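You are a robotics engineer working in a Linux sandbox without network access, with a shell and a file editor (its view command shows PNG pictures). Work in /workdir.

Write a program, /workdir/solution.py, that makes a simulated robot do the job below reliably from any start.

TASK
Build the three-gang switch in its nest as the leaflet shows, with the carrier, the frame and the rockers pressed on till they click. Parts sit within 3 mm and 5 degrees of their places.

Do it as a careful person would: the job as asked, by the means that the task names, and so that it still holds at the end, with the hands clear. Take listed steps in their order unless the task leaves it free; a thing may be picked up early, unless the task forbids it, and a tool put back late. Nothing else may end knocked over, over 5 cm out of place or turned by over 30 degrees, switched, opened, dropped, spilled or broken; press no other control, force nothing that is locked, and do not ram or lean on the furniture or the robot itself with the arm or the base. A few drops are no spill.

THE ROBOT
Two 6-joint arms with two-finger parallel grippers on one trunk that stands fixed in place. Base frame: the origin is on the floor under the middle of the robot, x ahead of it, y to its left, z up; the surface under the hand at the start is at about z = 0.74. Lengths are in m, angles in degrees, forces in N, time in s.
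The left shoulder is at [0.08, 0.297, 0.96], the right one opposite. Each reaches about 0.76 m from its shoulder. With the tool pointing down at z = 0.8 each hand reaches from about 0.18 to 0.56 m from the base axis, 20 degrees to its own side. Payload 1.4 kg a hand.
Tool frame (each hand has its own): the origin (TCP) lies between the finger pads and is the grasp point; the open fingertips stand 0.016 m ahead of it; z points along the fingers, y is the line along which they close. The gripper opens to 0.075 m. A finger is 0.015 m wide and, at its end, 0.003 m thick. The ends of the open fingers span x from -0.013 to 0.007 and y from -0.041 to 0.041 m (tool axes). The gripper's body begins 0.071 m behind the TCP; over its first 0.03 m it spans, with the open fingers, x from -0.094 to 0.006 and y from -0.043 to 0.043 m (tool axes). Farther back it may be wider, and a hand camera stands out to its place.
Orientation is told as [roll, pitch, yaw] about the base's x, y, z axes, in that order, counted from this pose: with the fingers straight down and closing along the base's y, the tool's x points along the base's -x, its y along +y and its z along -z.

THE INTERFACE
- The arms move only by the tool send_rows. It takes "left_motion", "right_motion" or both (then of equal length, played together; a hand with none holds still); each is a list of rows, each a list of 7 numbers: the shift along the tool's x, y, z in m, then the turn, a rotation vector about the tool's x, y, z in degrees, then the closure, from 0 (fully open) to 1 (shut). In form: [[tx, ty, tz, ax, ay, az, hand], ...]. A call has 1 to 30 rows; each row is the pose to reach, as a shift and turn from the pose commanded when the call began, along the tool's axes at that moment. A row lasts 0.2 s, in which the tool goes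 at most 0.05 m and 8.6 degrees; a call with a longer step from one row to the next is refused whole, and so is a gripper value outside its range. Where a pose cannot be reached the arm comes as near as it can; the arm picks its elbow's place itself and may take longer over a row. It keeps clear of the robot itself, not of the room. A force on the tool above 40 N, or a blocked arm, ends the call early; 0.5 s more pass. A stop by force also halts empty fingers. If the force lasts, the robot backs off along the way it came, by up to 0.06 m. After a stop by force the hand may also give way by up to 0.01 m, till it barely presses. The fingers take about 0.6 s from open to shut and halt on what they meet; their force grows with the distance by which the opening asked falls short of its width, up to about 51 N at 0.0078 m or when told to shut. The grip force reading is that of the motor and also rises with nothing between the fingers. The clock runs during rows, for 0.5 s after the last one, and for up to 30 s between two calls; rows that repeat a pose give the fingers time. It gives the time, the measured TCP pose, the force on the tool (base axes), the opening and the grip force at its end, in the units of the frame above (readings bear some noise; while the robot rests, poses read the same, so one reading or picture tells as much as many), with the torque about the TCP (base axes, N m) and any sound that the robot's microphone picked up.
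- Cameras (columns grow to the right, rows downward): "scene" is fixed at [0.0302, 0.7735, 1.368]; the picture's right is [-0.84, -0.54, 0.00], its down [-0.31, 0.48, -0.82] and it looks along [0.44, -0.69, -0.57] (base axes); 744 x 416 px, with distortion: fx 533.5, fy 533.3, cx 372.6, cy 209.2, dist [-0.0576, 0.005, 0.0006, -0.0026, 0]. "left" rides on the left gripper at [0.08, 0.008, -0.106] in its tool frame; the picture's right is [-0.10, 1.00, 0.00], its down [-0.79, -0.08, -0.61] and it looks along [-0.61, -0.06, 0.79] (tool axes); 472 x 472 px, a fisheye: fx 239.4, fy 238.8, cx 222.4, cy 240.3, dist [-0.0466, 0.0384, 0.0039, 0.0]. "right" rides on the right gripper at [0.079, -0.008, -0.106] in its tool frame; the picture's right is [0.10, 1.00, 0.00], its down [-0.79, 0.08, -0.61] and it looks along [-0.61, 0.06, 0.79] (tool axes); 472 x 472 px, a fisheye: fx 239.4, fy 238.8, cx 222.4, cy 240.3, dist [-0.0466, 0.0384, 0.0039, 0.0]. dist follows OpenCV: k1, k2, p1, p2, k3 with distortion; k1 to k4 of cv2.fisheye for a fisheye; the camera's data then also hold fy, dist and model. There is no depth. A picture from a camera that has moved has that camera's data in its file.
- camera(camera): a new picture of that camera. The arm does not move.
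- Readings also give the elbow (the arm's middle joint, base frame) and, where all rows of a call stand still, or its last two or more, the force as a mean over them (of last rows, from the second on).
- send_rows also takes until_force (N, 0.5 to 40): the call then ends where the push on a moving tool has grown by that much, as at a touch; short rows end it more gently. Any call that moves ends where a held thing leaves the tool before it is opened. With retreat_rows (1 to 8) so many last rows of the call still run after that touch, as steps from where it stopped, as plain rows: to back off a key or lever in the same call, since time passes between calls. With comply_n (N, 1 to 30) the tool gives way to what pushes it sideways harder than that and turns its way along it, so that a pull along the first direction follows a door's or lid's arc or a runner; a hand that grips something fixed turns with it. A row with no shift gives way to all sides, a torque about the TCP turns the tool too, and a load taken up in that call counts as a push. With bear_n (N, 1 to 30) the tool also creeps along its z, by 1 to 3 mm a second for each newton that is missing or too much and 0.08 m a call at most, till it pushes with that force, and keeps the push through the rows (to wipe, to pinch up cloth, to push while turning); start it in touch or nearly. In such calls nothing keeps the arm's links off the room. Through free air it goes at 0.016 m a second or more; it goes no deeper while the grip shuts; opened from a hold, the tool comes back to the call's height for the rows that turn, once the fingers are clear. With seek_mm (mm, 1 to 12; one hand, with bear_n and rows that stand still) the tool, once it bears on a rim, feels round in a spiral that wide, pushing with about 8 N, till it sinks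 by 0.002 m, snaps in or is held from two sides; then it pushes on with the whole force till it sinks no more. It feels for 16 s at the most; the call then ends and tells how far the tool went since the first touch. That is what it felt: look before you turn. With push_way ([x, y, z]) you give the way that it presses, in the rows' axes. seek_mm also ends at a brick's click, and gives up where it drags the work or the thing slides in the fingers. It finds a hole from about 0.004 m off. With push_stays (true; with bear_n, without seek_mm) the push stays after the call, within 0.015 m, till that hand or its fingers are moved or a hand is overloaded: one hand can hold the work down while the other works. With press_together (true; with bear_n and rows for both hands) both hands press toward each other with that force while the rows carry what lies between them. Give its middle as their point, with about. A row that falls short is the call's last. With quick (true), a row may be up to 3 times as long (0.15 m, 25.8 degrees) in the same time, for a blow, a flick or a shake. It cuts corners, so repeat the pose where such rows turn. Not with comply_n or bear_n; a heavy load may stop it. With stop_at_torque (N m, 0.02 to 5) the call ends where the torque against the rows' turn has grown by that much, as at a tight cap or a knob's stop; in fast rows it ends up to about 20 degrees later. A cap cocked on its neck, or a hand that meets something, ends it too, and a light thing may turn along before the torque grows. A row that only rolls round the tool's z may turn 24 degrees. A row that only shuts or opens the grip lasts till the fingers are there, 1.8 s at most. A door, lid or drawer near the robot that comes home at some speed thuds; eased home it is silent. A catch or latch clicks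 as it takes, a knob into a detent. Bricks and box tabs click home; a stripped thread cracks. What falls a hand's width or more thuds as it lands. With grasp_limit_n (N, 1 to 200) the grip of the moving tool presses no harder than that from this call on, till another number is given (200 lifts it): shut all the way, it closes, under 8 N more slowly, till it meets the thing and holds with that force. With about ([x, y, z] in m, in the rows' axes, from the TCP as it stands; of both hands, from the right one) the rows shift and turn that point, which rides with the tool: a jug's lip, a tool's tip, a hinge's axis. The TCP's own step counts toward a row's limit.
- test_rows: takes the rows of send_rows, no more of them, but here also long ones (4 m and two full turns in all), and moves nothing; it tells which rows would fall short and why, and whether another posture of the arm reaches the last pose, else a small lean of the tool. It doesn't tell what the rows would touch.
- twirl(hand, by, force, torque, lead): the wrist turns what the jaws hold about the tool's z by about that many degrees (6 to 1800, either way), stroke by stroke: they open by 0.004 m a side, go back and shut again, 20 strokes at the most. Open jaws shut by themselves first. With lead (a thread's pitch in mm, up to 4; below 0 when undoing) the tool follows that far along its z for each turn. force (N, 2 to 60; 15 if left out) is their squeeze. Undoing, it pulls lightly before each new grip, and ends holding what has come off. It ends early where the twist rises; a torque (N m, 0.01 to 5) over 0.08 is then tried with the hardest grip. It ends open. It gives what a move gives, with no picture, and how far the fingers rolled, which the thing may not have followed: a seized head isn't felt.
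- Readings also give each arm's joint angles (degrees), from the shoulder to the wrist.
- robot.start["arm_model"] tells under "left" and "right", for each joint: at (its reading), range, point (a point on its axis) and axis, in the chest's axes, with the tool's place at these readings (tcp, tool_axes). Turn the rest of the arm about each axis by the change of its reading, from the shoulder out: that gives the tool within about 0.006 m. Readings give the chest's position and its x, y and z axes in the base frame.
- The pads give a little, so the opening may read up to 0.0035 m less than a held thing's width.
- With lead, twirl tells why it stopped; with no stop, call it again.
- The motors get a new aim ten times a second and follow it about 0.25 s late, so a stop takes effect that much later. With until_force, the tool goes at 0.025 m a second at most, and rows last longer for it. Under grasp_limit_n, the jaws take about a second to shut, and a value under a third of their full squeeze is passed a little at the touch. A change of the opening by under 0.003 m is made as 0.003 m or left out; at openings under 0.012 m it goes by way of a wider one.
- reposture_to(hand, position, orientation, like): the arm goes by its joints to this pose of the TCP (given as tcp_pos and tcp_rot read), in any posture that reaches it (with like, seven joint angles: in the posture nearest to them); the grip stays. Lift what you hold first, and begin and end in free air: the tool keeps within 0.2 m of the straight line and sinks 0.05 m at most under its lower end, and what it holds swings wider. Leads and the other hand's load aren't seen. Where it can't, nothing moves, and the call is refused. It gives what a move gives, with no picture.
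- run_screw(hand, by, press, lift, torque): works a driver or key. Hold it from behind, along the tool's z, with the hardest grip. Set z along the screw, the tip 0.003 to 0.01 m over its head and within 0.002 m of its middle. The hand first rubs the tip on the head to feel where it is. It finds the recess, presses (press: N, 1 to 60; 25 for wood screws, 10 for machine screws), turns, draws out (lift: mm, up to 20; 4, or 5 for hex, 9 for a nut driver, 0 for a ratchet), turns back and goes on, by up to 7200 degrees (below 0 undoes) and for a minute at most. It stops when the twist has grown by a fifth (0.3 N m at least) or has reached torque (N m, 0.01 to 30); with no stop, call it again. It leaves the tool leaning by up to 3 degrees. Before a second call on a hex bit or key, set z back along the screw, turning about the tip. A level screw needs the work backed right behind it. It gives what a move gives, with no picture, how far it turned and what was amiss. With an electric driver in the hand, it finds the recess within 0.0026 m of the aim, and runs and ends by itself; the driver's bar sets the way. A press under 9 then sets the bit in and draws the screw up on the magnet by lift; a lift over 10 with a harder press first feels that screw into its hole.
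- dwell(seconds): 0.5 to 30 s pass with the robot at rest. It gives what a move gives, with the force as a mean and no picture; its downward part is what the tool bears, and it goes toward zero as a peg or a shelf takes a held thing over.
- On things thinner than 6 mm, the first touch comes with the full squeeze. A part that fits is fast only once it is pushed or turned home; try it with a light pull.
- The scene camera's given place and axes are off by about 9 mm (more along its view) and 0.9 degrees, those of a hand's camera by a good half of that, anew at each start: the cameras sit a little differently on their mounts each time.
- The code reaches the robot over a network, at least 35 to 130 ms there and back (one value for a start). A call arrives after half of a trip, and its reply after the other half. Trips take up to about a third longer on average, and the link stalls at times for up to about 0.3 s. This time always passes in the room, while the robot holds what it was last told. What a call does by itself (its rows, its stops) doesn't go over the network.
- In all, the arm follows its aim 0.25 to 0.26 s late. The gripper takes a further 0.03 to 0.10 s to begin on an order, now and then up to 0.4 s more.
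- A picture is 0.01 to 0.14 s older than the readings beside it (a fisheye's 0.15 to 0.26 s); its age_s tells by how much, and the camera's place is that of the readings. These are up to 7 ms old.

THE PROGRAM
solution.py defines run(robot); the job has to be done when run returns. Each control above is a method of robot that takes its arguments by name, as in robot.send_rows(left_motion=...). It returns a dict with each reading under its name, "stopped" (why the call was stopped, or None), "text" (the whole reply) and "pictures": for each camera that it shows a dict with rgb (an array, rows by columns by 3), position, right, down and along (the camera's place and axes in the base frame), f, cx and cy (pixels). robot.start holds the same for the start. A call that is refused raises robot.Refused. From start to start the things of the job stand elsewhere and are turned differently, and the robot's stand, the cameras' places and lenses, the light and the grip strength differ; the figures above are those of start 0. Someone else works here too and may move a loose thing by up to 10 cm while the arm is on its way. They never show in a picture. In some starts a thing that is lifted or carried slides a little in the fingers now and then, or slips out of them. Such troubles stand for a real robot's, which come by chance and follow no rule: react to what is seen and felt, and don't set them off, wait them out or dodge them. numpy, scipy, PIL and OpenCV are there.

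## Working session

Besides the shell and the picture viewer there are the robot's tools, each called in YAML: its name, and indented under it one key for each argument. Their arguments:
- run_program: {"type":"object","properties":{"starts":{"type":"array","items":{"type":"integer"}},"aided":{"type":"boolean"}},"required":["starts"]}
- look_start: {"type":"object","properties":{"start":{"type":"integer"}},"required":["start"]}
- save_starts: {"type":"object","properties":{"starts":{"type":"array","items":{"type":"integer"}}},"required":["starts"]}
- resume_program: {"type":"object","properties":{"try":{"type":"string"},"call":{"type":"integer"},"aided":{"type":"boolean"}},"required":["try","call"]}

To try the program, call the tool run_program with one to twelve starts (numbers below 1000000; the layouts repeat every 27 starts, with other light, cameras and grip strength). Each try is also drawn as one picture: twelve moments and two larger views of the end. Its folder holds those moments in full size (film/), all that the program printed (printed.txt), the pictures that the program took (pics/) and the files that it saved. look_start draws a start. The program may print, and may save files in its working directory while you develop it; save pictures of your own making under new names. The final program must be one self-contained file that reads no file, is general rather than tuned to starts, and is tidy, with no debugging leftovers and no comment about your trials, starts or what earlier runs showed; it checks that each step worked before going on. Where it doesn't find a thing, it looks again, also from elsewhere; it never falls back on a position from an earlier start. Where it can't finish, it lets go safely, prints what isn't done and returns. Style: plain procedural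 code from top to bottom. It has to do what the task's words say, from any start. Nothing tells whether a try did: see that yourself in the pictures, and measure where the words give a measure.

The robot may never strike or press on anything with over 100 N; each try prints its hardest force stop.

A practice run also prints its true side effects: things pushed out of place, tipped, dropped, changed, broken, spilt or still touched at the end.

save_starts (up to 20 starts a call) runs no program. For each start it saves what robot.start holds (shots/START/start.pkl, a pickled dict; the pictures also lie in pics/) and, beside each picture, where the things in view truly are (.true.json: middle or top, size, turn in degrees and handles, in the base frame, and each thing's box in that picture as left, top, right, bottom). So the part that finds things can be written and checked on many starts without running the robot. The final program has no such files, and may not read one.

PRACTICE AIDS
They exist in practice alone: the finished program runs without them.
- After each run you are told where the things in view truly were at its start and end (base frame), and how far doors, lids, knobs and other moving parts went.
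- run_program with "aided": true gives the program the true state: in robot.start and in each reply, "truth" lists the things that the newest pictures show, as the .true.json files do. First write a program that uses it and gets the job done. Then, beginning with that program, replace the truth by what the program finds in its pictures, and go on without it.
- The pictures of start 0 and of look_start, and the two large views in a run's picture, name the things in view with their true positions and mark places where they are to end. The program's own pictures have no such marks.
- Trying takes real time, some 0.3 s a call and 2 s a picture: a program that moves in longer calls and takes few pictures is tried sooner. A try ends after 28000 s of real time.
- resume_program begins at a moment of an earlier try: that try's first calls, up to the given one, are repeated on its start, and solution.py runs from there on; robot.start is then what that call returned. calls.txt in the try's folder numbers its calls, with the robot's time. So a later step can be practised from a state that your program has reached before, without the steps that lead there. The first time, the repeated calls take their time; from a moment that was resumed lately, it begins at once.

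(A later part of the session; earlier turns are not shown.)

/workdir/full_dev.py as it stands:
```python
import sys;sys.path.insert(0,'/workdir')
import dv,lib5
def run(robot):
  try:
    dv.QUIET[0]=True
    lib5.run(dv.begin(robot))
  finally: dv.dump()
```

```bash
cd /workdir; sed -n 330,612p lib4.py; cat lib5.py
```

```text
    if not landed:
        move(hand, stages[0][1])
    for k in range(18):
        share = min(1, (k + 1) / 4, (18 - k) / 8)
        stages.append(stage(1, 0, 4, share * np.cos(k * np.pi / 3), share * np.sin(k * np.pi / 3)))
    return stroke(hand, stages + [stage(4, 1 - fit["depth"], 4)])


def shove_along(hand, T):
    """Push the held bar to and fro about the pose T, so that an end which has stayed on the rim drops in."""
    tool, way, at = T @ inv(S.held.pose), T[:3, 0], T[:3, 3]
    stages = [(3, shift(*3 * MM * share * way) @ tool, 3 * (share * way + DOWNWARD), at)
              for share in (0, 1, 1, -1, -1, 0.6, -0.6, 0)]
    stroke(hand, stages + [(4, shift(z=-2 * MM) @ tool, 4 * DOWNWARD, at)])


def raise_along_sight(hand, height):
    """Take the held part to be higher than was thought, at a place that looks the same to the camera."""
    sight = (centre_of(S.held.kind, S.held.pose) - S.mount[hand][:3, 3]) * [1, 0, 1]
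    S.held.pose = shift(*sight * height / min(where(hand)[2, :3] @ sight, -0.5 * norm(sight))) @ S.held.pose
    note("anchored %.1f" % (height / MM))


def work_in(hand, seat, lead):
    """Land the held part on its rim and work it in, mending the aim by sight. Returns whether it is in.

    lead is how far beside the seat the landing is aimed; it is improved in place.
    """
    kind, anchored, last = S.held.kind, False, None
    depth, pic = FITS[kind]["depth"] * MM, look(hand)
    follow(pic)
    aim = seat_seen(pic, seat) @ shift(*lead)
    for step in range(4):
        smooth = feel_in(hand, aim, step > 0)
        if not holding(hand):
            break
        pic = look(hand)
        seen = seat_seen(pic, seat)
        miss = miss_of(hand, seen)
        off, sunk = norm(miss[:2, 3]), depth - miss[2, 3]
        if kind in LARGE:
            follow_large(pic)
            now = miss_of(hand, seen)
            is_in = norm(now[:2, 3]) + 0.05 * abs(now[1, 0]) < (1.3 + 0.15 * step) * MM and now[2, 3] < depth
        else:
            is_in = (off < 3.5 * MM and sunk > (0.36 if step and not anchored else 0.5) * depth
                     or off < 7 * MM and sunk > 6.5 * MM and "press" not in FITS[kind])
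        if is_in:
            if kind == "bar":
                shove_along(hand, aim @ shift(*-miss[:2, 3], max(miss[2, 3], 0)))
            return True
        if not smooth or sunk < -5 * MM or off > 8 * MM:
            lead -= miss[:2, 3] * min(0.5, 2.5 * MM / off)
            break
        if step and off > 2.5 * MM and norm((miss - last)[:2, 3]) < 0.4 * off:
            lead -= 0.7 * miss[:2, 3]
            break
        # The rim's height is known, which tells how far off along the line of sight the part was judged.
        too_low = sunk - np.interp(off, (1.2 * MM, 3 * MM), (0.6 * MM, -0.3 * MM))
        if not anchored and kind not in LARGE and off < 5 * MM and (too_low < -MM or step and abs(too_low) > 0.8 * MM):
            raise_along_sight(hand, np.clip(0.85 * too_low, -3 * MM, 3 * MM))
            anchored = True
        aim, last = aim @ shift(*-miss[:2, 3]) @ turn("z", -yaw_of(miss) * (kind in LARGE)), miss
    return False


def put_on(hand, seat):
    """Work the held part onto its seat, given in the nest's frame. Returns whether it is on."""
    lead = np.zeros(2)
    for _ in range(4):
        tool = S.nest @ seat @ inv(S.held.pose)
        if not reachable(hand, tool, 0):
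            break
        there = travel(hand, shift(z=FITS[S.held.kind]["depth"] * MM + 0.013) @ tool, ease=True)
        if there and holding(hand) and work_in(hand, seat, lead):
            return True
        rise(hand, 0.015)
        if not holding(hand):
            break
    return False


def bear_down(hand, T, at, most):
    """Come down on a point and press it ever harder, till something clicks."""
    clicks, stages = S.clicks, [(0, shift(z=0.005) @ T, NONE, at), (4, T, NONE, at), (3, T, 4 * DOWNWARD, at)]
    move(hand, stages[0][1])
    stroke(hand, stages)
    for push in range(8, most + 1, 4):
        stages.append((4, T, push * DOWNWARD, at))
        done = stroke(hand, stages[-2:], 0.4)
        note("press", push, force_of(hand), tw(inv(T) @ where(hand)), sound())
        if not done:
            return
        if S.clicks > clicks:
            break
    stroke(hand, [stages[-1], (6, T, NONE, at)], 0)


def press_home(kind, number, force):
    """Press a part that lies on its seat with the fingertips."""
    top = seat_of(kind, number) @ shift(z=size_of(kind)[2] + 2 * MM)
    tools = [top @ flip @ aimed((0, 0, 0), 0, tilt) @ shift(*-LOWER_TIP) for flip in FLIPS for tilt in range(6, 48, 3)]
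    hand, T = min(itertools.product(HANDS, tools), key=lambda way: strain(way[0], S.nest @ way[1]) + abs(tilt_of(way[1])) / 15)
    use(hand)
    travel(hand, shift(z=0.015) @ S.nest @ T, FITS[kind].get("press", 2) * MM, ease=True)
    nest = nest_seen(look(hand), kind, S.nest @ seat_of(kind, number))
    bear_down(hand, nest @ T, (nest @ top)[:3, 3], force)
    rise(hand, 0.035)


@functools.cache
def skin_of(kind):
    """Points on the part's faces, away from their edges."""
    points = []
    for (low, high), axis, side in itertools.product(MODELS[kind].boxes, range(3), (-1, 1)):
        middle, half = (low + high) / 2, (high - low) / 2
        steps = [np.linspace(-1, 1, 1 + int(size / (1.5 * MM))) * max(size - 1.5 * MM, 0) for size in half]
        steps[axis] = [side * (half[axis] + 0.1 * MM)]
        points += list(middle + np.array(list(itertools.product(*steps))))
    return np.array(points)[::1 + len(points) // 1500]


def among_assembly(kind, T):
    """The part's model with all that may hide it when it is at T in the nest's frame."""
    boxes = [apply(inv(T) @ P, corners(boxes)) for P, boxes in assembly(np.eye(4))]
    boxes = [np.stack([points.min(1), points.max(1)], 1) for points in boxes]
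    return SimpleNamespace(**dict(vars(MODELS[kind]), boxes=np.vstack([MODELS[kind].boxes] + boxes)))


def registered(pic, kind=None, T=None):
    """The picture with its pose taken from the nest's edges, perhaps with a part at T in the way."""
    seen = nest_seen(pic, kind, T)
    return dict(pic, pose=S.nest @ inv(seen) @ pic["pose"])


def nest_views(hand, kind=None, T=None):
    """Close pictures of the whole nest from two sides."""
    use(hand)
    pics = []
    for heading in (0, -80):
        for tilt in range(20, 50, 3):
            goal = lifted(viewpoint(hand, S.nest[:3, 3], heading * SIDE[hand], tilt, 0.18, 11), SAFE - 0.012)
            if reachable(hand, goal):
                break
        travel(hand, goal, OPEN)
        pics.append(registered(look(hand), kind, T))
    return pics


def height_in(pics, kind, seat):
    """How high the part stands over its seat in these pictures; endless if it is not there."""
    fits = []
    for T in (shift(z=height * MM) @ seat for height in range(-1, 12, 2)):
        views = [(pic, pic["pose"], among_assembly(kind, T), covered_in(pic)) for pic in pics]
        fits.append(fit_edges(views, S.nest @ T, (0.7, 0.7, 0.7, 0.3, 0.3, 1), (1.5, 1, 1, 0.7, 0.7))[::-1])
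    edges, T = best_fit(fits)
    boxes = among_assembly(kind, inv(S.nest) @ T).boxes
    red, blue, _ = chroma(np.vstack([colours_at(pic, T, skin_of(kind), boxes) for pic in pics]))
    warm = np.sum(red - blue > 0.35) / (len(red) + 1)
    note("after", r1([fit[0] for fit in fits], 2), "warm %.2f" % warm, tw(inv(S.nest @ seat) @ T))
    return (inv(S.nest @ seat) @ T)[2, 3] if edges > 0.52 and (warm > 0.35 or kind in ("carrier", "toggle", "rocker")) else np.inf


def height_over_seat(kind, number):
    """Look at the seat from three sides to tell how high the part stands over it. Also returns the nest's views."""
    seat = seat_of(kind, number)
    near = registered(look(S.working), kind, S.nest @ seat)
    views = nest_views(S.working, kind, S.nest @ seat)
    return height_in([pic for pic in [near] + views if pic["shows_nest"]] or views, kind, seat), views


# ---------------------------------------------------------------- parts that have fallen onto other things

def depths(eye, ways, T, boxes):
    """How far along each ray the nearest of the boxes at the pose T lies; endless if none does."""
    eye, ways = apply(inv(T), eye), (ways @ T[:3, :3] + 1e-10)[:, None]
    a, b = (boxes[:, 0] - eye) / ways, (boxes[:, 1] - eye) / ways
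    enters, leaves = np.minimum(a, b).max(2), np.maximum(a, b).min(2)
    return np.where(enters < leaves, enters, np.inf).min(1)


def patch_with_rays(pic, at, half, count):
    """A cut-out with its eye, its rays, and how far along each of them the assembly or the table lies."""
    patch = patch_around(pic, at, half, count)
    u, v = np.meshgrid(*[(np.arange(count) - (count - 1) / 2) / patch.focal] * 2)
    patch.eye, patch.ways = patch.view[:3, 3], np.dstack([u, v, np.ones_like(u)]).reshape(-1, 3) @ patch.view[:3, :3].T
    patch.far = np.min([depths(patch.eye, patch.ways, T, boxes) for T, boxes in assembly(S.nest)]
                       + [(TABLE - patch.eye[2]) / np.minimum(patch.ways[:, 2], -0.1)], 0)
    return patch


def changes(pic, before):
    """A cut-out of the nest in which all that differs from an earlier picture is marked."""
    patch = patch_with_rays(pic, S.nest[:3, 3], 0.125, 280)
    pixels = project(before, apply(inv(before["pose"]), patch.eye + patch.ways * patch.far[:, None])).reshape(*patch.valid.shape, 2)
    old, new = (np.dstack(chroma(rgb)) for rgb in (cv2.remap(balanced(before), np.float32(pixels), None, cv2.INTER_LINEAR), patch.rgb))
    # Shadows darken a little, so darkening has to be strong to count.
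    more = np.maximum((new - cv2.dilate(old, np.ones((3, 3)))) / [0.1, 0.1, 0.22],
                      (cv2.erode(old, np.ones((3, 3))) - new) / [0.1, 0.1, 0.5])
    patch.valid &= in_view(before, pixels) & ~lookup(covered_in(before), pixels)
    for other in S.loose + S.fixtures:
        patch.valid &= shadow(patch, other.pose, HULLS[other.kind] + [[-4 * MM], [4 * MM]]) < 0.5
    solid_there = np.maximum(not_mat(patch.rgb), above(-new[..., 2], 0.6, 0.1))
    patch.marked = cv2.medianBlur(np.float32(above(more.max(2), 1, 0.3) * solid_there * patch.valid), 3)
    return patch


def support_gap(points, things):
    """How far each point is from the table and the things."""
    return np.min([points[:, 2] - TABLE] + [distances(T, boxes, points) for T, boxes in things], 0)


def most_marked(patches, points, radius):
    """The point around which most is marked in all cut-outs."""
    amount = np.ones(len(points))
    for patch in patches:
        sight = apply(inv(patch.view), points)
        pixels = sight[:, :2] / sight[:, 2:] * patch.focal + (patch.count - 1) / 2
        amount *= 0.1 + lookup(cv2.GaussianBlur(patch.marked, (0, 0), radius / 2 / 0.0009), pixels)
    return points[amount.argmax()]


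def agreement(kind, T, samples):
    """How well the part at T, as far as the assembly does not hide it, covers just what is marked."""
    both, either = 0, 0.1 * sum(len(marked) for *_, marked in samples) / 4
    for eye, ways, far, marked in samples:
        shows = depths(eye, ways, T, MODELS[kind].boxes) < far
        both, either = both + 2 * marked[shows].sum(), either + marked.sum() + shows.sum()
    return both / either


def tumbled(kind, pics, patches, points, things):
    """The part near one of the points, in whatever pose on the things it fits the marks best; with a score for how sure that is."""
    radius, samples, dice = norm(size_of(kind)) / 2, [], np.random.default_rng(0)
    at = most_marked(patches, points[support_gap(points, things) < radius], radius)
    for patch in patches:
        aside = norm(np.cross(patch.ways, at - patch.eye), axis=1) / norm(patch.ways, axis=1)
        near = dice.permutation(np.nonzero(patch.valid.ravel() & (aside < 1.2 * radius + 0.005))[0])[:1200]
        samples.append((patch.eye, patch.ways[near], patch.far[near], patch.marked.ravel()[near]))
    if sum(marked.sum() / (len(marked) + 1) for *_, marked in samples) < 0.08:
        return SimpleNamespace(score=0)
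    tries = [shift(*at) @ turn("z", yaw) @ pose(rest[:3, :3]) @ shift(*-middle_of(kind))
             for rest in rests_of(kind) for yaw in yaw_of(S.nest) + np.arange(0, 180 if abs(rest[2, 2]) > 0.99 else 360, 22.5)]
    tries = [(agreement(kind, T, samples), T) for T in tries]
    for keep, count, reach in ((40, 20, 0.004), (20, 50, 0.0025), (8, 120, 0.0012), (4, 150, 0.0006)):
        tries = sorted(tries, key=lambda found: -found[0])[:keep]
        for k, _ in itertools.product(range(len(tries)), range(count)):
            centre = shift(*centre_of(kind, tries[k][1]))
            T = centre @ twist(dice.normal(size=6) * reach / np.repeat([radius, 1.5], 3)) @ inv(centre) @ tries[k][1]
            tries[k] = best_fit([tries[k], (agreement(kind, T, samples), T)])
    fits = []
    for _, T in tries:
        level = shift(*centre_of(kind, T))
        views = [(pic, pic["pose"], among_assembly(kind, inv(S.nest) @ T), covered_in(pic)) for pic in pics]
        T, edges = fit_edges(views, level, (4, 4, 4, 1, 1, 1), (2, 1.5, 1, 1, 0.7), inv(level) @ T)
        fits.append((agreement(kind, T, samples) + 0.3 * edges + 0.05 * sum(dots_score(pic, kind, T) for pic in pics), T))
    score, T = best_fit(fits)
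    score *= support_gap(apply(T, skin_of(kind)), things).min() < 0.006
    note("FOUND", kind, r1([fit[0] for fit in fits], 2), r1(centre_of(kind, T), 3), "up %.2f" % T[2, 2], part=(kind, T))
    return SimpleNamespace(kind=kind, pose=T, score=score, upright=False)


def astray(kind):
    """The part that has come to lie on the nest since that was last seen in order."""
    pics = nest_views(S.in_order[0]["hand"])
    points = apply(S.nest, np.mgrid[-90:91:3, -60:61:3, -21:46:3].reshape(3, -1).T * MM)
    return tumbled(kind, pics, [changes(pic, before) for pic, before in zip(pics, S.in_order)], points, assembly(S.nest))


def propped(pics, part):
    """A loose part that may lean on another thing or lie on it: it is what suits its colour better than that thing's."""
    at = centre_of(part.kind, part.pose)
    if min(distances(T, boxes, [at])[0] for T, boxes in obstacles(part)) > norm(size_of(part.kind)) / 2 + 0.01:
        return SimpleNamespace(score=0)
    patches = [patch_with_rays(pic, at, 0.09, 200) for pic in pics]
    for patch in patches:
        own = showing(patch, part.kind)[1]
        for other in without(S.loose + S.fixtures, part):
            there = shadow(patch, other.pose, HULLS[other.kind] + [[-5 * MM], [5 * MM]]) > 0.5
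            own = own * ~(there & (likeness(other.kind, patch.rgb) >= own))
        patch.marked = cv2.morphologyEx(np.float32(above(own, 0.1, 0.04)), cv2.MORPH_CLOSE, np.ones((5, 5)))
    points = np.mgrid[-24:25:2, -24:25:2, 4:41:2].reshape(3, -1).T * MM + [*at[:2], TABLE]
    return tumbled(part.kind, pics, patches, points, obstacles(part))
from lib4 import *

# ---------------------------------------------------------------- the job


def search():
    """Look over the whole table again, each time from other places."""
    pics, S.searches = [], S.searches + 1
    for hand in HANDS:
        use(hand)
        pics += overview(hand, (0, 0.045, -0.045)[S.searches % 3] * SIDE[hand])
    survey(pics)
    note("SURVEY", [(kind, missing(kind, S.loose + S.fixtures)) for kind in COUNTS if missing(kind, S.loose + S.fixtures)])


def next_plan(kind, number):
    """A plan for a part of this kind that the hand which is to take it has just seen."""
    for part in [part for part in S.loose if part.kind == kind]:
        hand = hand_for(part.pose[:3, 3])
        for _ in HANDS:
            if not still_there(hand, part):
                S.loose = without(S.loose, part)
                return NO_PLAN
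            plan = staging_plan(part, number, "off") if part.leans else plan_for(part, number)
            if np.isinf(plan.cost) or plan.hand == hand:
                break
            hand = plan.hand
        if np.isfinite(plan.cost):
            return plan
    return NO_PLAN


def set_aside(hand):
    """Lay the held part on a free place, or else where it came from."""
    cost, place = place_for(S.held, np.eye(4), [(hand, inv(S.held.pose), S.held.width)])
    lay_down(hand, place if np.isfinite(cost) else S.held.taken_from)


def note_failure(plan):
    S.failed.append((plan.hand, plan.part.kind, grips_of(plan.part.kind).poses[plan.grip]))


def recover(kind, number):
    """Find a lost part on the table or on the nest, and bring it from there back to the mat."""
    part, S.losses = astray(kind), S.losses + 1
    if part.score < (0.55, 0.8, np.inf)[S.losses % 3]:
        search()
    if missing(kind, S.loose) and part.score > 0.55:
        plan = staging_plan(part, number, "off")
        note("PLAN", kind, number, show_plan(plan))
        if np.isinf(plan.cost):
            return
        if take(plan):
            lay_down(plan.hand, plan.place)
        else:
            note_failure(plan)


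def make_fast(kind, number, clicks):
    """Check a part that has left the hand on its seat, and press it home if it needs that. Returns whether it is home."""
    for force in (32, 44, 0) if "press" in FITS[kind] else (8, 0):
        height, views = height_over_seat(kind, number)
        note("RESULT", kind, number, "%.1f" % (height / MM), S.clicks - clicks)
        if "press" not in FITS[kind]:
            home = height < 2 * MM
        elif S.clicks > clicks:
            home = height < 0.9 * MM or np.isinf(height) or not force
        else:
            home = height < 0.6 * MM and not force
        if home:
            S.in_order = views
        if home or not force or np.isinf(height):
            return home
        press_home(kind, number, force)


def build_in(kind, number):
    """Bring a part of this kind onto its seat. Returns whether it sits there."""
    S.failed, S.doubted, S.detours, S.losses = [], [], 0, 0
    for _ in range(14):
        for _ in range(3):
            if missing(kind, S.loose):
                recover(kind, number)
        plan, clicks = next_plan(kind, number), S.clicks
        note("PLAN", kind, number, show_plan(plan))
        if np.isinf(plan.cost):
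            continue
        S.detours += plan.way != "seat"
        if plan.way == "drag":
            drag(plan)
        elif not take(plan):
            note_failure(plan)
        elif plan.way != "seat":
            lay_down(plan.hand, plan.place)
        else:
            checkpoint(f"held {kind}{number}")
            if not S.held.awry and put_on(plan.hand, plan.seat):
                let_go(plan.hand, S.nest @ plan.seat @ inv(S.held.pose))
            if holding(plan.hand):
                set_aside(plan.hand)
            elif make_fast(kind, number, clicks):
                return True
            note_failure(plan)
    return False


def press_again():
    """If a catch was heard to let go, press the parts that click till it has taken again."""
    catches = [(kind, number) for kind, number in S.built if "press" in FITS[kind]]
    for kind, number in reversed(catches):
        if S.clicks < len(catches) and (kind != "carrier" or len(catches) == 1):
            press_home(kind, number, 32)


def build():
    for kind in FITS:
        for number in (0, 2, 1)[:COUNTS[kind]]:
            if (kind, number) not in S.built:
                if not build_in(kind, number):
                    return
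                S.built.append((kind, number))
                press_again()
                checkpoint(f"done {kind}{number}")


def run(robot):
    start_up(robot)
    pics = get_ready()
    if pics:
        survey(pics, untouched=True)
        pics.clear()
        S.in_order = nest_views(HANDS[0])
        checkpoint("ready")
        build()
    for hand in HANDS:
        park(hand, OPEN)
    left = [f"{kind} {number + 1}" for kind in FITS for number in range(COUNTS[kind]) if (kind, number) not in S.built]
    print("Not built in: " + ", ".join(left) if left else "The switch is built.")
```

```bash
cd /workdir; cp full_dev.py solution.py; python -c "import lib5; print('ok')"; df -h /workdir | tail -1; free -g | head -2
```

```text
ok
/dev/vda        252G  3.7G   78G   5% /
               total        used        free      shared  buff/cache   available
Mem:               3           0           3           0           0           3
```

run_program:
  starts: [443,444,445,446,448,449,450,451]
  aided: true

```text
start 443: the program ran to its end; ended at 1593 s after 644 calls; force stops 0; side effects: none; picture: runs/064_start443/film.png
truly, at the start (base frame, m): common bar middle [0.727, 0.365, 0.749], turned 128.0 degrees; neon lamp block middle [0.314, 0.462, 0.749], turned 52.0 degrees; screw terminal middle [0.406, 0.138, 0.749], turned 110.0 degrees; seesaw contact middle [0.469, 0.252, 0.749], turned 75.0 degrees; plunger toggle middle [0.546, -0.102, 0.753], turned 128.0 degrees; screw terminal middle [0.705, 0.04, 0.749], turned -143.0 degrees; seesaw contact middle [0.368, 0.323, 0.749], turned 53.0 degrees; plunger toggle middle [0.413, -0.095, 0.753], turned 130.0 degrees; screw terminal middle [0.327, 0.251, 0.749], turned -165.0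 degrees; seesaw contact middle [0.386, 0.017, 0.749], turned -145.0 degrees; plunger toggle middle [0.601, 0.115, 0.753], turned 0.0 degrees; toggle carrier middle [0.616, 0.236, 0.749], turned 173.0 degrees; gold frame middle [0.54, -0.327, 0.754], turned -123.0 degrees; white rocker middle [0.621, 0.042, 0.746], turned -73.0 degrees; white rocker middle [0.664, 0.156, 0.746], turned 25.0 degrees; white rocker middle [0.473, -0.054, 0.746], turned 24.0 degrees
truly, at the end (base frame, m): toggle carrier middle [0.518, 0.08, 0.769], turned 90.0 degrees; gold frame middle [0.518, 0.08, 0.779], turned -90.0 degrees; white rocker middle [0.517, 0.05, 0.786], turned 90.0 degrees; white rocker middle [0.518, 0.11, 0.786], turned -90.0 degrees; white rocker middle [0.518, 0.08, 0.786], turned -90.0 degrees; frame rest middle [0.548, -0.291, 0.747], turned -94.0 degrees
The switch is built.

start 444: the program ran to its end; ended at 2148 s after 863 calls; force stops 0; side effects: none; picture: runs/064_start444/film.png
truly, at the start (base frame, m): common bar middle [0.446, 0.107, 0.749], turned -9.0 degrees; neon lamp block middle [0.491, 0.037, 0.749], turned 122.0 degrees; screw terminal middle [0.585, 0.181, 0.749], turned 57.0 degrees; seesaw contact middle [0.593, 0.11, 0.749], turned -121.0 degrees; plunger toggle middle [0.697, -0.227, 0.753], turned -117.0 degrees; screw terminal middle [0.557, 0.118, 0.749], turned -165.0 degrees; seesaw contact middle [0.538, 0.054, 0.749], turned -53.0 degrees; plunger toggle middle [0.529, -0.349, 0.753], turned -169.0 degrees; screw terminal middle [0.446, 0.009, 0.749], turned 99.0 degrees; seesaw contact middle [0.473, 0.307, 0.749], turned -141.0 degrees; plunger toggle middle [0.564, -0.509, 0.753],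 turned -173.0 degrees; toggle carrier middle [0.366, 0.01, 0.749], turned 114.0 degrees; gold frame middle [0.352, -0.209, 0.744], turned 48.0 degrees; white rocker middle [0.406, -0.271, 0.746], turned -64.0 degrees; white rocker middle [0.617, -0.02, 0.746], turned -168.0 degrees; white rocker middle [0.519, -0.185, 0.746], turned -88.0 degrees
truly, at the end (base frame, m): neon lamp block middle [0.518, -0.115, 0.763], turned 90.0 degrees; plunger toggle middle [0.518, -0.07, 0.773], turned -91.0 degrees; plunger toggle middle [0.517, -0.1, 0.773], turned -91.0 degrees; toggle carrier middle [0.518, -0.07, 0.769], turned 90.0 degrees; gold frame middle [0.518, -0.07, 0.779], turned 90.0 degrees; white rocker middle [0.518, -0.07, 0.786], turned 88.0 degrees; white rocker middle [0.518, -0.04, 0.786], turned -90.0 degrees; white rocker middle [0.517, -0.1, 0.786], turned -92.0 degrees; frame rest middle [0.508, -0.42, 0.747], turned -90.0 degrees; toggle holder middle [0.618, -0.27, 0.751], turned -90.0 degrees
The switch is built.

start 445: the program ran to its end; ended at 2347 s after 932 calls; force stops 0; side effects: none; picture: runs/064_start445/film.png
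truly, at the start (base frame, m): common bar middle [0.569, 0.375, 0.749], turned -105.0 degrees; neon lamp block middle [0.505, 0.274, 0.749], turned -93.0 degrees; screw terminal middle [0.506, -0.032, 0.749], turned 123.0 degrees; seesaw contact middle [0.664, 0.404, 0.749], turned 47.0 degrees; plunger toggle middle [0.599, 0.031, 0.753], turned -155.0 degrees; screw terminal middle [0.462, 0.19, 0.749], turned 167.0 degrees; seesaw contact middle [0.589, 0.213, 0.749], turned -5.0 degrees; plunger toggle middle [0.542, -0.14, 0.753], turned 88.0 degrees; screw terminal middle [0.409, 0.122, 0.749], turned 180.0 degrees; seesaw contact middle [0.518, 0.447, 0.749], turned -76.0 degrees; plunger toggle middle [0.32, -0.155, 0.753], turned -44.0 degrees; toggle carrier middle [0.418, 0.491, 0.749], turned -40.0 degrees; gold frame middle [0.527, -0.282, 0.753], turned -89.0 degrees; white rocker middle [0.328, 0.151, 0.746], turned 101.0 degrees; white rocker middle [0.396, 0.051, 0.746], turned 128.0 degrees; white rocker middle [0.414, -0.111, 0.746], turned -95.0 degrees
truly, at the end (base frame, m): toggle carrier middle [0.518, 0.08, 0.769], turned -90.0 degrees; gold frame middle [0.518, 0.08, 0.779], turned -90.0 degrees; white rocker middle [0.518, 0.08, 0.786], turned 90.0 degrees; white rocker middle [0.518, 0.11, 0.786], turned 90.0 degrees; white rocker middle [0.518, 0.05, 0.786], turned -90.0 degrees; frame rest middle [0.508, -0.27, 0.747], turned -90.0 degrees
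The switch is built.

start 446: the program ran to its end; ended at 1646 s after 668 calls; force stops 0; side effects: none; picture: runs/064_start446/film.png
truly, at the start (base frame, m): common bar middle [0.354, 0.291, 0.749], turned 168.0 degrees; neon lamp block middle [0.562, 0.252, 0.749], turned 12.0 degrees; screw terminal middle [0.62, 0.284, 0.749], turned 158.0 degrees; seesaw contact middle [0.448, 0.173, 0.749], turned 164.0 degrees; plunger toggle middle [0.52, -0.187, 0.753], turned 141.0 degrees; screw terminal middle [0.344, 0.134, 0.749], turned 70.0 degrees; seesaw contact middle [0.397, 0.057, 0.749], turned 3.0 degrees; plunger toggle middle [0.479, -0.052, 0.753], turned -18.0 degrees; screw terminal middle [0.578, 0.302, 0.749], turned 169.0 degrees; seesaw contact middle [0.39, 0.191, 0.749], turned 156.0 degrees; plunger toggle middle [0.49, -0.098, 0.753], turned -20.0 degrees; toggle carrier middle [0.636, 0.188, 0.749], turned -113.0 degrees; gold frame middle [0.59, -0.375, 0.758], turned 7.0 degrees; white rocker middle [0.528, 0.193, 0.746], turned 81.0 degrees; white rocker middle [0.36, -0.102, 0.746], turned -89.0 degrees; white rocker middle [0.672, 0.036, 0.746], turned 30.0 degrees
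truly, at the end (base frame, m): toggle carrier middle [0.518, 0.03, 0.769], turned 90.0 degrees; gold frame middle [0.518, 0.03, 0.779], turned 90.0 degrees; white rocker middle [0.518, 0.0, 0.786], turned 91.0 degrees; white rocker middle [0.518, 0.03, 0.786], turned -88.0 degrees; white rocker middle [0.518, 0.06, 0.786], turned -88.0 degrees; frame rest middle [0.584, -0.341, 0.747], turned -79.0 degrees
The switch is built.

start 448: the program ran to its end; ended at 1512 s after 617 calls; force stops 1, the hardest at 40 N; side effects: none; picture: runs/064_start448/film.png
truly, at the start (base frame, m): common bar middle [0.445, 0.138, 0.749], turned 56.0 degrees; neon lamp block middle [0.321, 0.218, 0.749], turned -42.0 degrees; screw terminal middle [0.44, 0.288, 0.749], turned -30.0 degrees; seesaw contact middle [0.617, 0.428, 0.749], turned -34.0 degrees; plunger toggle middle [0.349, 0.122, 0.753], turned 29.0 degrees; screw terminal middle [0.603, 0.118, 0.749], turned -48.0 degrees; seesaw contact middle [0.553, 0.297, 0.749], turned -115.0 degrees; plunger toggle middle [0.657, 0.203, 0.753], turned 150.0 degrees; screw terminal middle [0.368, 0.16, 0.749], turned 52.0 degrees; seesaw contact middle [0.568, 0.24, 0.749], turned -81.0 degrees; plunger toggle middle [0.736, -0.243, 0.753], turned -90.0 degrees; toggle carrier middle [0.317, 0.306, 0.749], turned -109.0 degrees; gold frame middle [0.35, -0.098, 0.744], turned 152.0 degrees; white rocker middle [0.54, -0.157, 0.746], turned -177.0 degrees; white rocker middle [0.521, -0.051, 0.746], turned -115.0 degrees; white rocker middle [0.617, 0.074, 0.746], turned -107.0 degrees
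truly, at the end (base frame, m): toggle carrier middle [0.518, 0.08, 0.769], turned 90.0 degrees; gold frame middle [0.518, 0.08, 0.779], turned 90.0 degrees; white rocker middle [0.518, 0.08, 0.786], turned 90.0 degrees; white rocker middle [0.518, 0.05, 0.786], turned -89.0 degrees; white rocker middle [0.518, 0.11, 0.786], turned -90.0 degrees; frame rest middle [0.508, -0.27, 0.747], turned -90.0 degrees
The switch is built.

start 449: the program ran to its end; ended at 2175 s after 868 calls; force stops 0; side effects: none; picture: runs/064_start449/film.png
truly, at the start (base frame, m): common bar middle [0.318, 0.225, 0.749], turned 81.0 degrees; neon lamp block middle [0.592, 0.337, 0.749], turned -81.0 degrees; screw terminal middle [0.58, 0.241, 0.749], turned 105.0 degrees; seesaw contact middle [0.568, -0.196, 0.749], turned -85.0 degrees; plunger toggle middle [0.693, -0.197, 0.753], turned 62.0 degrees; screw terminal middle [0.422, 0.252, 0.749], turned 66.0 degrees; seesaw contact middle [0.538, 0.292, 0.749], turned 73.0 degrees; plunger toggle middle [0.515, -0.221, 0.753], turned -118.0 degrees; screw terminal middle [0.714, -0.1, 0.749], turned -89.0 degrees; seesaw contact middle [0.413, 0.114, 0.749], turned 37.0 degrees; plunger toggle middle [0.676, -0.397, 0.753], turned 23.0 degrees; toggle carrier middle [0.529, 0.175, 0.749], turned -170.0 degrees; gold frame middle [0.47, -0.311, 0.744], turned 8.0 degrees; white rocker middle [0.349, -0.198, 0.746], turned -159.0 degrees; white rocker middle [0.446, 0.048, 0.746], turned 126.0 degrees; white rocker middle [0.409, -0.459, 0.746], turned -93.0 degrees
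truly, at the end (base frame, m): neon lamp block middle [0.518, -0.114, 0.763], turned 90.0 degrees; plunger toggle middle [0.518, -0.04, 0.773], turned -90.0 degrees; seesaw contact middle [0.518, -0.1, 0.763], turned 90.0 degrees; plunger toggle middle [0.518, -0.07, 0.773], turned -90.0 degrees; seesaw contact middle [0.518, -0.07, 0.763], turned 90.0 degrees; toggle carrier middle [0.518, -0.07, 0.769], turned 90.0 degrees; gold frame middle [0.518, -0.07, 0.779], turned 90.0 degrees; white rocker middle [0.518, -0.07, 0.786], turned -90.0 degrees; white rocker middle [0.518, -0.04, 0.786], turned 89.0 degrees; white rocker middle [0.518, -0.1, 0.786], turned 91.0 degrees; frame rest middle [0.508, -0.42, 0.747], turned -90.0 degrees; toggle holder middle [0.618, -0.27, 0.751], turned -90.0 degrees
The switch is built.

start 450: the program ran to its end; ended at 2015 s after 783 calls; force stops 0; side effects: none; picture: runs/064_start450/film.png
truly, at the start (base frame, m): common bar middle [0.498, 0.199, 0.749], turned 39.0 degrees; neon lamp block middle [0.425, 0.092, 0.749], turned -15.0 degrees; screw terminal middle [0.488, 0.373, 0.749], turned 169.0 degrees; seesaw contact middle [0.352, -0.023, 0.749], turned 143.0 degrees; plunger toggle middle [0.65, -0.013, 0.753], turned 17.0 degrees; screw terminal middle [0.541, 0.411, 0.749], turned -100.0 degrees; seesaw contact middle [0.613, 0.186, 0.749], turned -31.0 degrees; plunger toggle middle [0.387, -0.088, 0.753], turned -50.0 degrees; screw terminal middle [0.588, -0.064, 0.749], turned -15.0 degrees; seesaw contact middle [0.439, 0.272, 0.749], turned 119.0 degrees; plunger toggle middle [0.625, -0.279, 0.753], turned -160.0 degrees; toggle carrier middle [0.399, 0.18, 0.749], turned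 -85.0 degrees; gold frame middle [0.512, -0.213, 0.744], turned -140.0 degrees; white rocker middle [0.376, 0.021, 0.746], turned -89.0 degrees; white rocker middle [0.739, -0.214, 0.746], turned -38.0 degrees; white rocker middle [0.531, -0.107, 0.746], turned 128.0 degrees
truly, at the end (base frame, m): toggle carrier middle [0.518, 0.03, 0.769], turned -90.0 degrees; gold frame middle [0.518, 0.03, 0.779], turned 90.0 degrees; white rocker middle [0.518, 0.03, 0.786], turned -90.0 degrees; white rocker middle [0.518, 0.06, 0.786], turned -88.0 degrees; white rocker middle [0.518, 0.0, 0.786], turned -91.0 degrees; frame rest middle [0.508, -0.32, 0.747], turned -90.0 degrees
The switch is built.

start 451: the program ran to its end; ended at 1936 s after 749 calls; force stops 0; side effects: none; picture: runs/064_start451/film.png
truly, at the start (base frame, m): common bar middle [0.659, 0.071, 0.749], turned -78.0 degrees; neon lamp block middle [0.606, 0.122, 0.749], turned 33.0 degrees; screw terminal middle [0.465, -0.131, 0.749], turned 147.0 degrees; seesaw contact middle [0.537, 0.248, 0.749], turned -29.0 degrees; plunger toggle middle [0.707, 0.093, 0.753], turned -107.0 degrees; screw terminal middle [0.596, 0.254, 0.749], turned 66.0 degrees; seesaw contact middle [0.504, 0.427, 0.749], turned -10.0 degrees; plunger toggle middle [0.341, -0.072, 0.753], turned -12.0 degrees; screw terminal middle [0.622, 0.046, 0.749], turned -61.0 degrees; seesaw contact middle [0.491, 0.135, 0.749], turned 127.0 degrees; plunger toggle middle [0.683, -0.09, 0.753], turned -44.0 degrees; toggle carrier middle [0.357, 0.131, 0.749], turned -5.0 degrees; gold frame middle [0.438, -0.347, 0.753], turned 54.0 degrees; white rocker middle [0.39, -0.033, 0.746],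 turned 176.0 degrees; white rocker middle [0.697, -0.009, 0.746], turned -155.0 degrees; white rocker middle [0.483, -0.21, 0.746], turned 89.0 degrees
truly, at the end (base frame, m): toggle carrier middle [0.518, 0.03, 0.769], turned -90.0 degrees; gold frame middle [0.518, 0.03, 0.779], turned 90.0 degrees; white rocker middle [0.518, 0.03, 0.786], turned 89.0 degrees; white rocker middle [0.518, 0.06, 0.786], turned 91.0 degrees; white rocker middle [0.518, 0.0, 0.786], turned 90.0 degrees; frame rest middle [0.508, -0.32, 0.747], turned -90.0 degrees
The switch is built.
```

```bash
cd /workdir; cat ev.sh; ./ev.sh 064 2>&1 | cut -c1-220 | head -150
```

```text
#!/bin/bash
# ev.sh run : only the noteworthy lines
for d in runs/$1*; do echo "#### $d"; python - $d <<'P'
import sys,re
L=[l.rstrip() for l in open(sys.argv[1]+'/notes.txt') if ' offer ' not in l]
seg=[];segs=[]
for l in L:
    seg.append(l)
    if l.startswith('== done') or l.startswith('== ready'): segs.append(seg);seg=[]
segs.append(seg)
for s in segs:
    if not s: continue
    if s[-1].startswith('== ready'):
        w=[l for l in s if re.search(r'mount 0\.[0-6]|nest 0\.[0-5]|STOP|stopped|reach',l)]
        if w: print('ready:',' | '.join(x[:70] for x in w))
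        continue
    o=[];feel=0;last=None
    for l in s:
        w=l.split()
        if len(w)<2 or w[0]=='==': continue
        k=w[1]
        if k=='miss':
            if w[0]!=last: feel+=1
            last=w[0];continue
        if feel and k not in('held','nest','anchored'): o.append('f%d'%feel);feel=0
        if k=='close': o.append('c%s'%w[3][1:]+('' if 'up 1.0' in l else '^'+w[7]))
        elif k=='PLAN': o.append('[%s]'%(w[4]+w[5]+(' '+w[6] if w[6]!='sk0' else '')+(' t'+w[w.index('tilt')+1])+('>' if '->' in l else '') if w[4]!='NONE' else 'NONE'))
        elif k=='pre': o.append('p'+w[2][1:])
        elif k=='off': o.append('w'+w[-1])
        elif k=='shut': o.append('s'+w[2][1:])
        elif k=='press' and 'snap' in l: o.append('snap'+w[2])
        elif k=='press' and w[2] in('28','32','48') : o.append('P'+w[2])
        elif k=='RESULT': o.append('=%s'%w[4])
        elif k=='SURVEY': o.append('SURVEY'+''.join(w[2:]))
        elif k=='REPLY' and 'snap' not in l: o.append('!'+' '.join(w[2:])[:38]+'@'+w[0])
        elif k in('laid','dragged','DROPPED','LOST'): o.append(k+'@'+w[0])
        elif k=='FOUND': o.append('FOUND%.2f@'%max(eval(l[l.index('['):l.index(']')+1]))+w[0])
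        elif 'SLID' in l: o.append('SLID@'+w[0])
        elif k=='nest' and float(w[2])<.4: o.append('n'+w[2][1:])
    t=' '.join(o)
    if len(sys.argv)>2 or t.count('[')!=1 or re.search(r'f[3-9]|f1\d|!|SLID|DROP|P\d|n\.|[cps]\.[0-5]',t) or t.count('=')!=1: print(s[-1].split()[2] if s[-1].startswith('== done') else 'FAILED',s[0].split()[0],t)
P
done
#### runs/064_start443
bar0 88/38 c.84 [10.4l sk28 t54>] p.73 w-1.2 s.67 laid@101/41 c.80 [2.7l t18] p.84 w-1.2 s.65 f1 =0.1
terminal0 211/77 c.83 [9.2l sk8 t54>] p.86 w-1.2 s.59 laid@223/80 c.81 [2.5l t9] p.87 w-1.2 s.67 f1 =-0.5
carrier0 330/114 c.92 [2.4l t21] p.92 w-1.1 s.87 f2 =1.2 snap20 =-0.5
frame0 452/152 c.82 [7.8r t30] p.87 w-1.1 s.79 f2 =0.8 snap20 =0.2
rocker0 499/165 c.78 [5.8l sk-8 t36] p.79 w-1.2 s.72 f1 =1.8 snap16 =0.2
rocker2 539/177 c.78 [6.2l t39>] p.57 w-0.8 s.48 laid@552/180 c.89 [2.7l t15] p.85 w-1.0 s.81 f1 =1.5 snap16 =0.4
rocker1 599/194 c.84 [3.2l t21] p.88 w-1.0 s.81 f1 =1.0 snap16 =-0.0
#### runs/064_start444
contact2 150/56 c.89 c.27 [NONE] SURVEY[] c.91 c.83 [3.6r t30] p.85 w-1.0 s.68 f16 laid@264/101 c.90 [2.3r t12] p.86 w-1.0 s.73 f1 =0.5
contact1 295/111 c.85 [4.6l t33] p.84 w-1.3 s.73 f4 =0.6
terminal0 331/123 c.82 [3.8l t24] p.95 w-1.2 s.75 f3 =0.2
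terminal1 388/142 c.70 c.74 [2.6r t12] p.92 w-1.2 s.66 f3 =0.2
lamp0 418/153 c.83 c.79 [5.8l t27>] p.69 w-1.0 s.69 laid@439/157 c.79 [3.2r t6] p.83 w-1.0 s.67 f1 =0.5
carrier0 473/167 c.89 [2.0r t15] p.94 w-1.0 s.88 f1 =1.4 snap20 =0.3
toggle0 514/179 c.70 [5.8r t39] p.79 w-0.8 s.73 f16 laid@582/202 c.78 [2.5r t15] p.77 w-0.8 s.71 f1 =0.1
frame0 662/228 c.83 [4.4r t9] p.83 w-1.0 s.79 f2 =0.8 snap20 =-0.5
rocker0 706/242 c.87 [4.5r t33] p.78 w-1.1 s.29 SLID@719/245 f11 =1.1 snap16 =0.4
rocker2 782/267 c.93 [2.4r t12] p.88 w-1.1 s.83 f1 =1.0 snap20 =0.1
rocker1 825/279 c.85 [2.5r t12] p.89 w-1.1 s.81 f1 =1.1 snap12 =0.2
#### runs/064_start445
bar0 88/38 c.90 [4.4l t24] p.86 w-1.0 s.69 n.28 SLID@107/43 n.30 f7 =-0.1
contact0 135/54 c.90 [5.9l t48>] p.71 w-1.0 s.63 laid@147/57 c.92 [2.4l t15] p.90 w-1.1 s.71 f2 =0.5
contact2 185/69 c.93 [5.2l t30>] p.88 w-1.0 s.68 laid@198/72 c.87 [2.6l t21] p.90 w-1.2 s.74 f1 =0.4
terminal0 253/90 c.90 c.94 [5.2r t36] p.96 w-1.2 s.76 f3 =0.3
carrier0 362/126 c.89 [2.5l t18] p.91 w-1.0 s.88 f1 =1.3 snap16 =-0.3
toggle0 402/138 c.70 [5.9l t39] p.72 w-0.7 s.72 f13 laid@465/158 c.76 [2.5l t15] p.76 w-0.8 s.66 f1 =-0.1
toggle1 520/176 c.76 c.81 [3.2l t21] p.78 w-0.9 s.64 SLID@559/189 n.39 f7 laid@567/191 c.70^0.4 [5.0l t30] p.82 w-0.8 s.60 f16 laid@635/216 c.41^-1.0 [NONE] FOUND0.57@647/220 SURVEY[] c.79^-1.0 [17.7l t-126>] p.84 w-1.2 
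frame0 730/249 c.80 [6.9r t30] p.86 w-1.2 s.80 f1 laid@750/254 c.84 c.87 [6.3l t27] p.87 w-1.0 s.80 f3 =1.0 snap20 =0.0
rocker0 810/272 c.89 [2.8l t15] p.88 w-0.8 s.83 f1 =1.6 snap20 =0.5
rocker2 852/284 c.91 c.85 [3.9l t27] p.85 w-0.9 s.81 f1 =1.4 snap16 =0.4
rocker1 892/297 c.93 [3.2l t18] p.87 w-0.9 s.82 f1 =1.2 snap12 =0.1
#### runs/064_start446
terminal0 191/70 c.88 [4.4l sk-8 t24] p.90 w-1.1 s.73 f5 =0.1
carrier0 313/108 c.91 [3.5l DRAG t29>] p.91 dragged@319/109 c.69 [4.5l sk-8 t30] p.64 w-1.2 s.89 f9 =1.2 snap20 =-0.1
frame0 479/157 c.85 [5.8r t21] p.82 w-1.0 s.74 f2 =0.8 snap24 =-0.8
rocker0 526/170 c.79 [6.9l t48>] p.80 w-0.8 s.71 laid@539/173 c.88 [2.6l t15] p.87 w-0.8 s.80 f1 =1.2 snap16 =0.0
rocker2 586/187 c.91 [3.4l t21] p.81 w-1.2 s.72 f1 =1.3 snap20 =0.2
rocker1 628/199 c.91 c.89 [2.9l t18] p.81 w-0.8 s.66 f1 =1.3 snap16 =0.0
#### runs/064_start448
carrier0 298/103 c.92 [2.0l t12] p.93 w-1.1 s.88 f1 =1.3 snap24 =0.1
toggle2 366/123 c.70 [3.9l t27] p.82 !stopped in row 18 (left hand): the for@371/124 c.73 [5.5l t30] p.81 w-1.0 s.72 f1 =0.2
frame0 432/142 c.87 c.84 [4.5l t9] p.83 w-0.8 s.80 f2 =0.3 snap24 =-0.9
rocker0 483/157 c.84 [4.6l t27] p.83 w-0.6 s.68 f1 =1.3 snap20 =0.0
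rocker2 522/169 c.87 [4.1l t24] p.88 w-0.6 s.88 f1 =1.6 snap16 =0.6
rocker1 565/181 c.82 [5.2r t-12>] p.90 w-0.6 s.88 laid@580/184 c.88 c.89 [2.4l t12] p.85 w-1.1 s.83 f1 =0.4
#### runs/064_start449
bar0 88/38 c.69 c.83 [5.1r t24] p.85 w-0.8 s.70 f14 laid@148/60 c.84 [3.7r t-0] p.90 w-1.0 s.69 f1 =-0.2
contact0 180/70 c.90 [2.5r t21] p.18 c.46^-1.0 [NONE] FOUND1.00@190/75 [4.8r t36>] w-1.2 s.72 laid@199/77 c.88 c.86 [3.4l t24] p.88 w-1.0 s.76 f1 =0.5
contact2 235/89 c.91 [5.2l t36] p.86 w-1.2 s.66 f3 =1.3
terminal0 304/110 c.88 [7.9r sk8 t51>] p.80 w-1.2 s.74 laid@316/113 c.83 [2.7r t12] p.84 w-1.0 s.62 f1 =0.3
lamp0 403/140 c.87 [5.7l t24>] p.82 w-1.0 s.73 laid@418/143 c.77 c.79 [3.2r t6] p.85 w-1.0 s.71 f1 =0.4
carrier0 455/155 c.89 [4.5l t33] p.92 w-1.0 s.90 f2 =1.8 snap24 =0.5
toggle0 502/168 c.66 [6.6r t42] p.76 w-0.7 s.70 laid@517/171 c.54^-1.0 c.80^-1.0 [17.9l t-126>] p.66 w-1.2 s.67 laid@542/178 c.78^0.0 [9.8l t54] p.70 w-1.1 s.64 f1 =0.7
toggle2 575/188 c.67 [5.2r t36] p.78 w-0.7 s.72 SLID@638/211 f16 laid@639/211 c.75 [2.3r t12] p.69 w-0.6 s.66 f1 =-0.4
frame0 694/229 c.85 [4.4r t9] p.83 w-1.1 s.77 f1 =-0.7 snap24 =0.6
rocker0 735/241 c.89 [3.2r t18] p.85 w-0.9 s.82 f1 =1.6 snap16 =0.3
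rocker2 776/253 c.91 [2.4r t12] p.82 w-0.8 s.78 f1 =1.3 snap16 =0.1
rocker1 818/265 c.91 [2.6r t15] p.89 w-0.9 s.85 f3 =1.2 snap24 =-0.0
#### runs/064_start450
bar0 88/38 c.75 [4.2l t24] p.85 w-1.2 s.67 !stopped in row 5 (left hand): the held@97/40 DROPPED@103/40 =inf SURVEY[] c.82^-0.0 [17.5l t-36>] p.92 w-1.1 s.72 laid@159/64 c.82 [5.5l t-9] p.81 w-1.1 s.64 f2 =0.1
terminal0 277/102 c.82 c.87 [4.1r t30] p.92 c.86 [5.6r t30] p.92 w-1.1 s.65 f1 =0.2
terminal2 329/115 c.84 [3.1l t18] p.94 w-1.3 s.74 f3 =-0.1
lamp0 386/134 c.78 c.75 [4.0r t18] p.75 c.72 [4.5l t30] p.73 w-1.3 s.74 f1 =0.5
carrier0 431/146 c.92 [2.6l t21] p.89 w-1.0 s.87 f1 =1.4 snap24 =0.0
toggle0 472/158 c.70 c.69 [6.0r t39] p.75 w-0.9 s.36 f1 =-0.1
frame0 563/184 c.85 [10.1r t-0>] p.83 w-1.2 s.75 laid@579/187 c.80 [4.8l t12] p.79 w-1.0 s.74 f1 =0.8 snap20 =-0.3
rocker0 629/201 c.81 [9.8r sk-15 t51>] p.77 w-0.6 s.51 laid@645/204 c.89 [2.9l t15] p.88 w-1.0 s.81 f1 =1.4 snap16 =-0.2
rocker2 695/218 c.87 [3.5r t24] p.85 w-1.2 s.78 f1 =1.8 snap20 =0.6
rocker1 740/231 c.89 c.88 [3.3l t21] p.81 w-0.8 s.76 f1 =1.2 snap16 =-0.2
#### runs/064_start451
bar0 88/38 c.85 [9.8l sk15 t51>] p.63 c.78 [11.3l sk15 t51>] p.64 w-1.3 s.70 laid@119/44 c.76 [3.8l t24] p.82 w-1.3 s.75 f1 =0.5
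contact1 206/70 c.89 [2.6l t21] p.86 w-1.1 s.75 SLID@218/73 f1 =0.4
terminal0 231/78 c.84 [5.5l t42>] p.82 w-1.0 s.65 laid@248/81 c.83 [2.6l t12] p.86 w-1.0 s.61 f2 =0.2
carrier0 365/116 c.94 [2.5l t21] p.92 w-1.2 s.89 f1 =1.5 snap20 =-0.1
toggle0 404/128 c.79 [7.9l t48] p.81 w-0.8 s.64 f4 =0.1
toggle2 439/139 c.68 [6.7r t42] p.81 c.72 [8.4r t45] p.78 c.72 [9.7r t42] p.80 w-1.1 s.72 f10 =0.0
frame0 562/173 c.85 [5.6r t18] p.84 w-1.1 s.82 f2 =0.9 snap24 =-0.3
rocker0 609/186 c.83 c.85 [7.3r t51>] p.83 w-0.6 s.49 laid@631/190 c.91 [2.8l t15] p.87 w-0.9 s.81 f1 =1.3 snap20 =-0.0
rocker1 706/212 c.86 c.86 [3.2l t21] p.88 w-0.9 s.82 f1 =1.2 =-0.2
```

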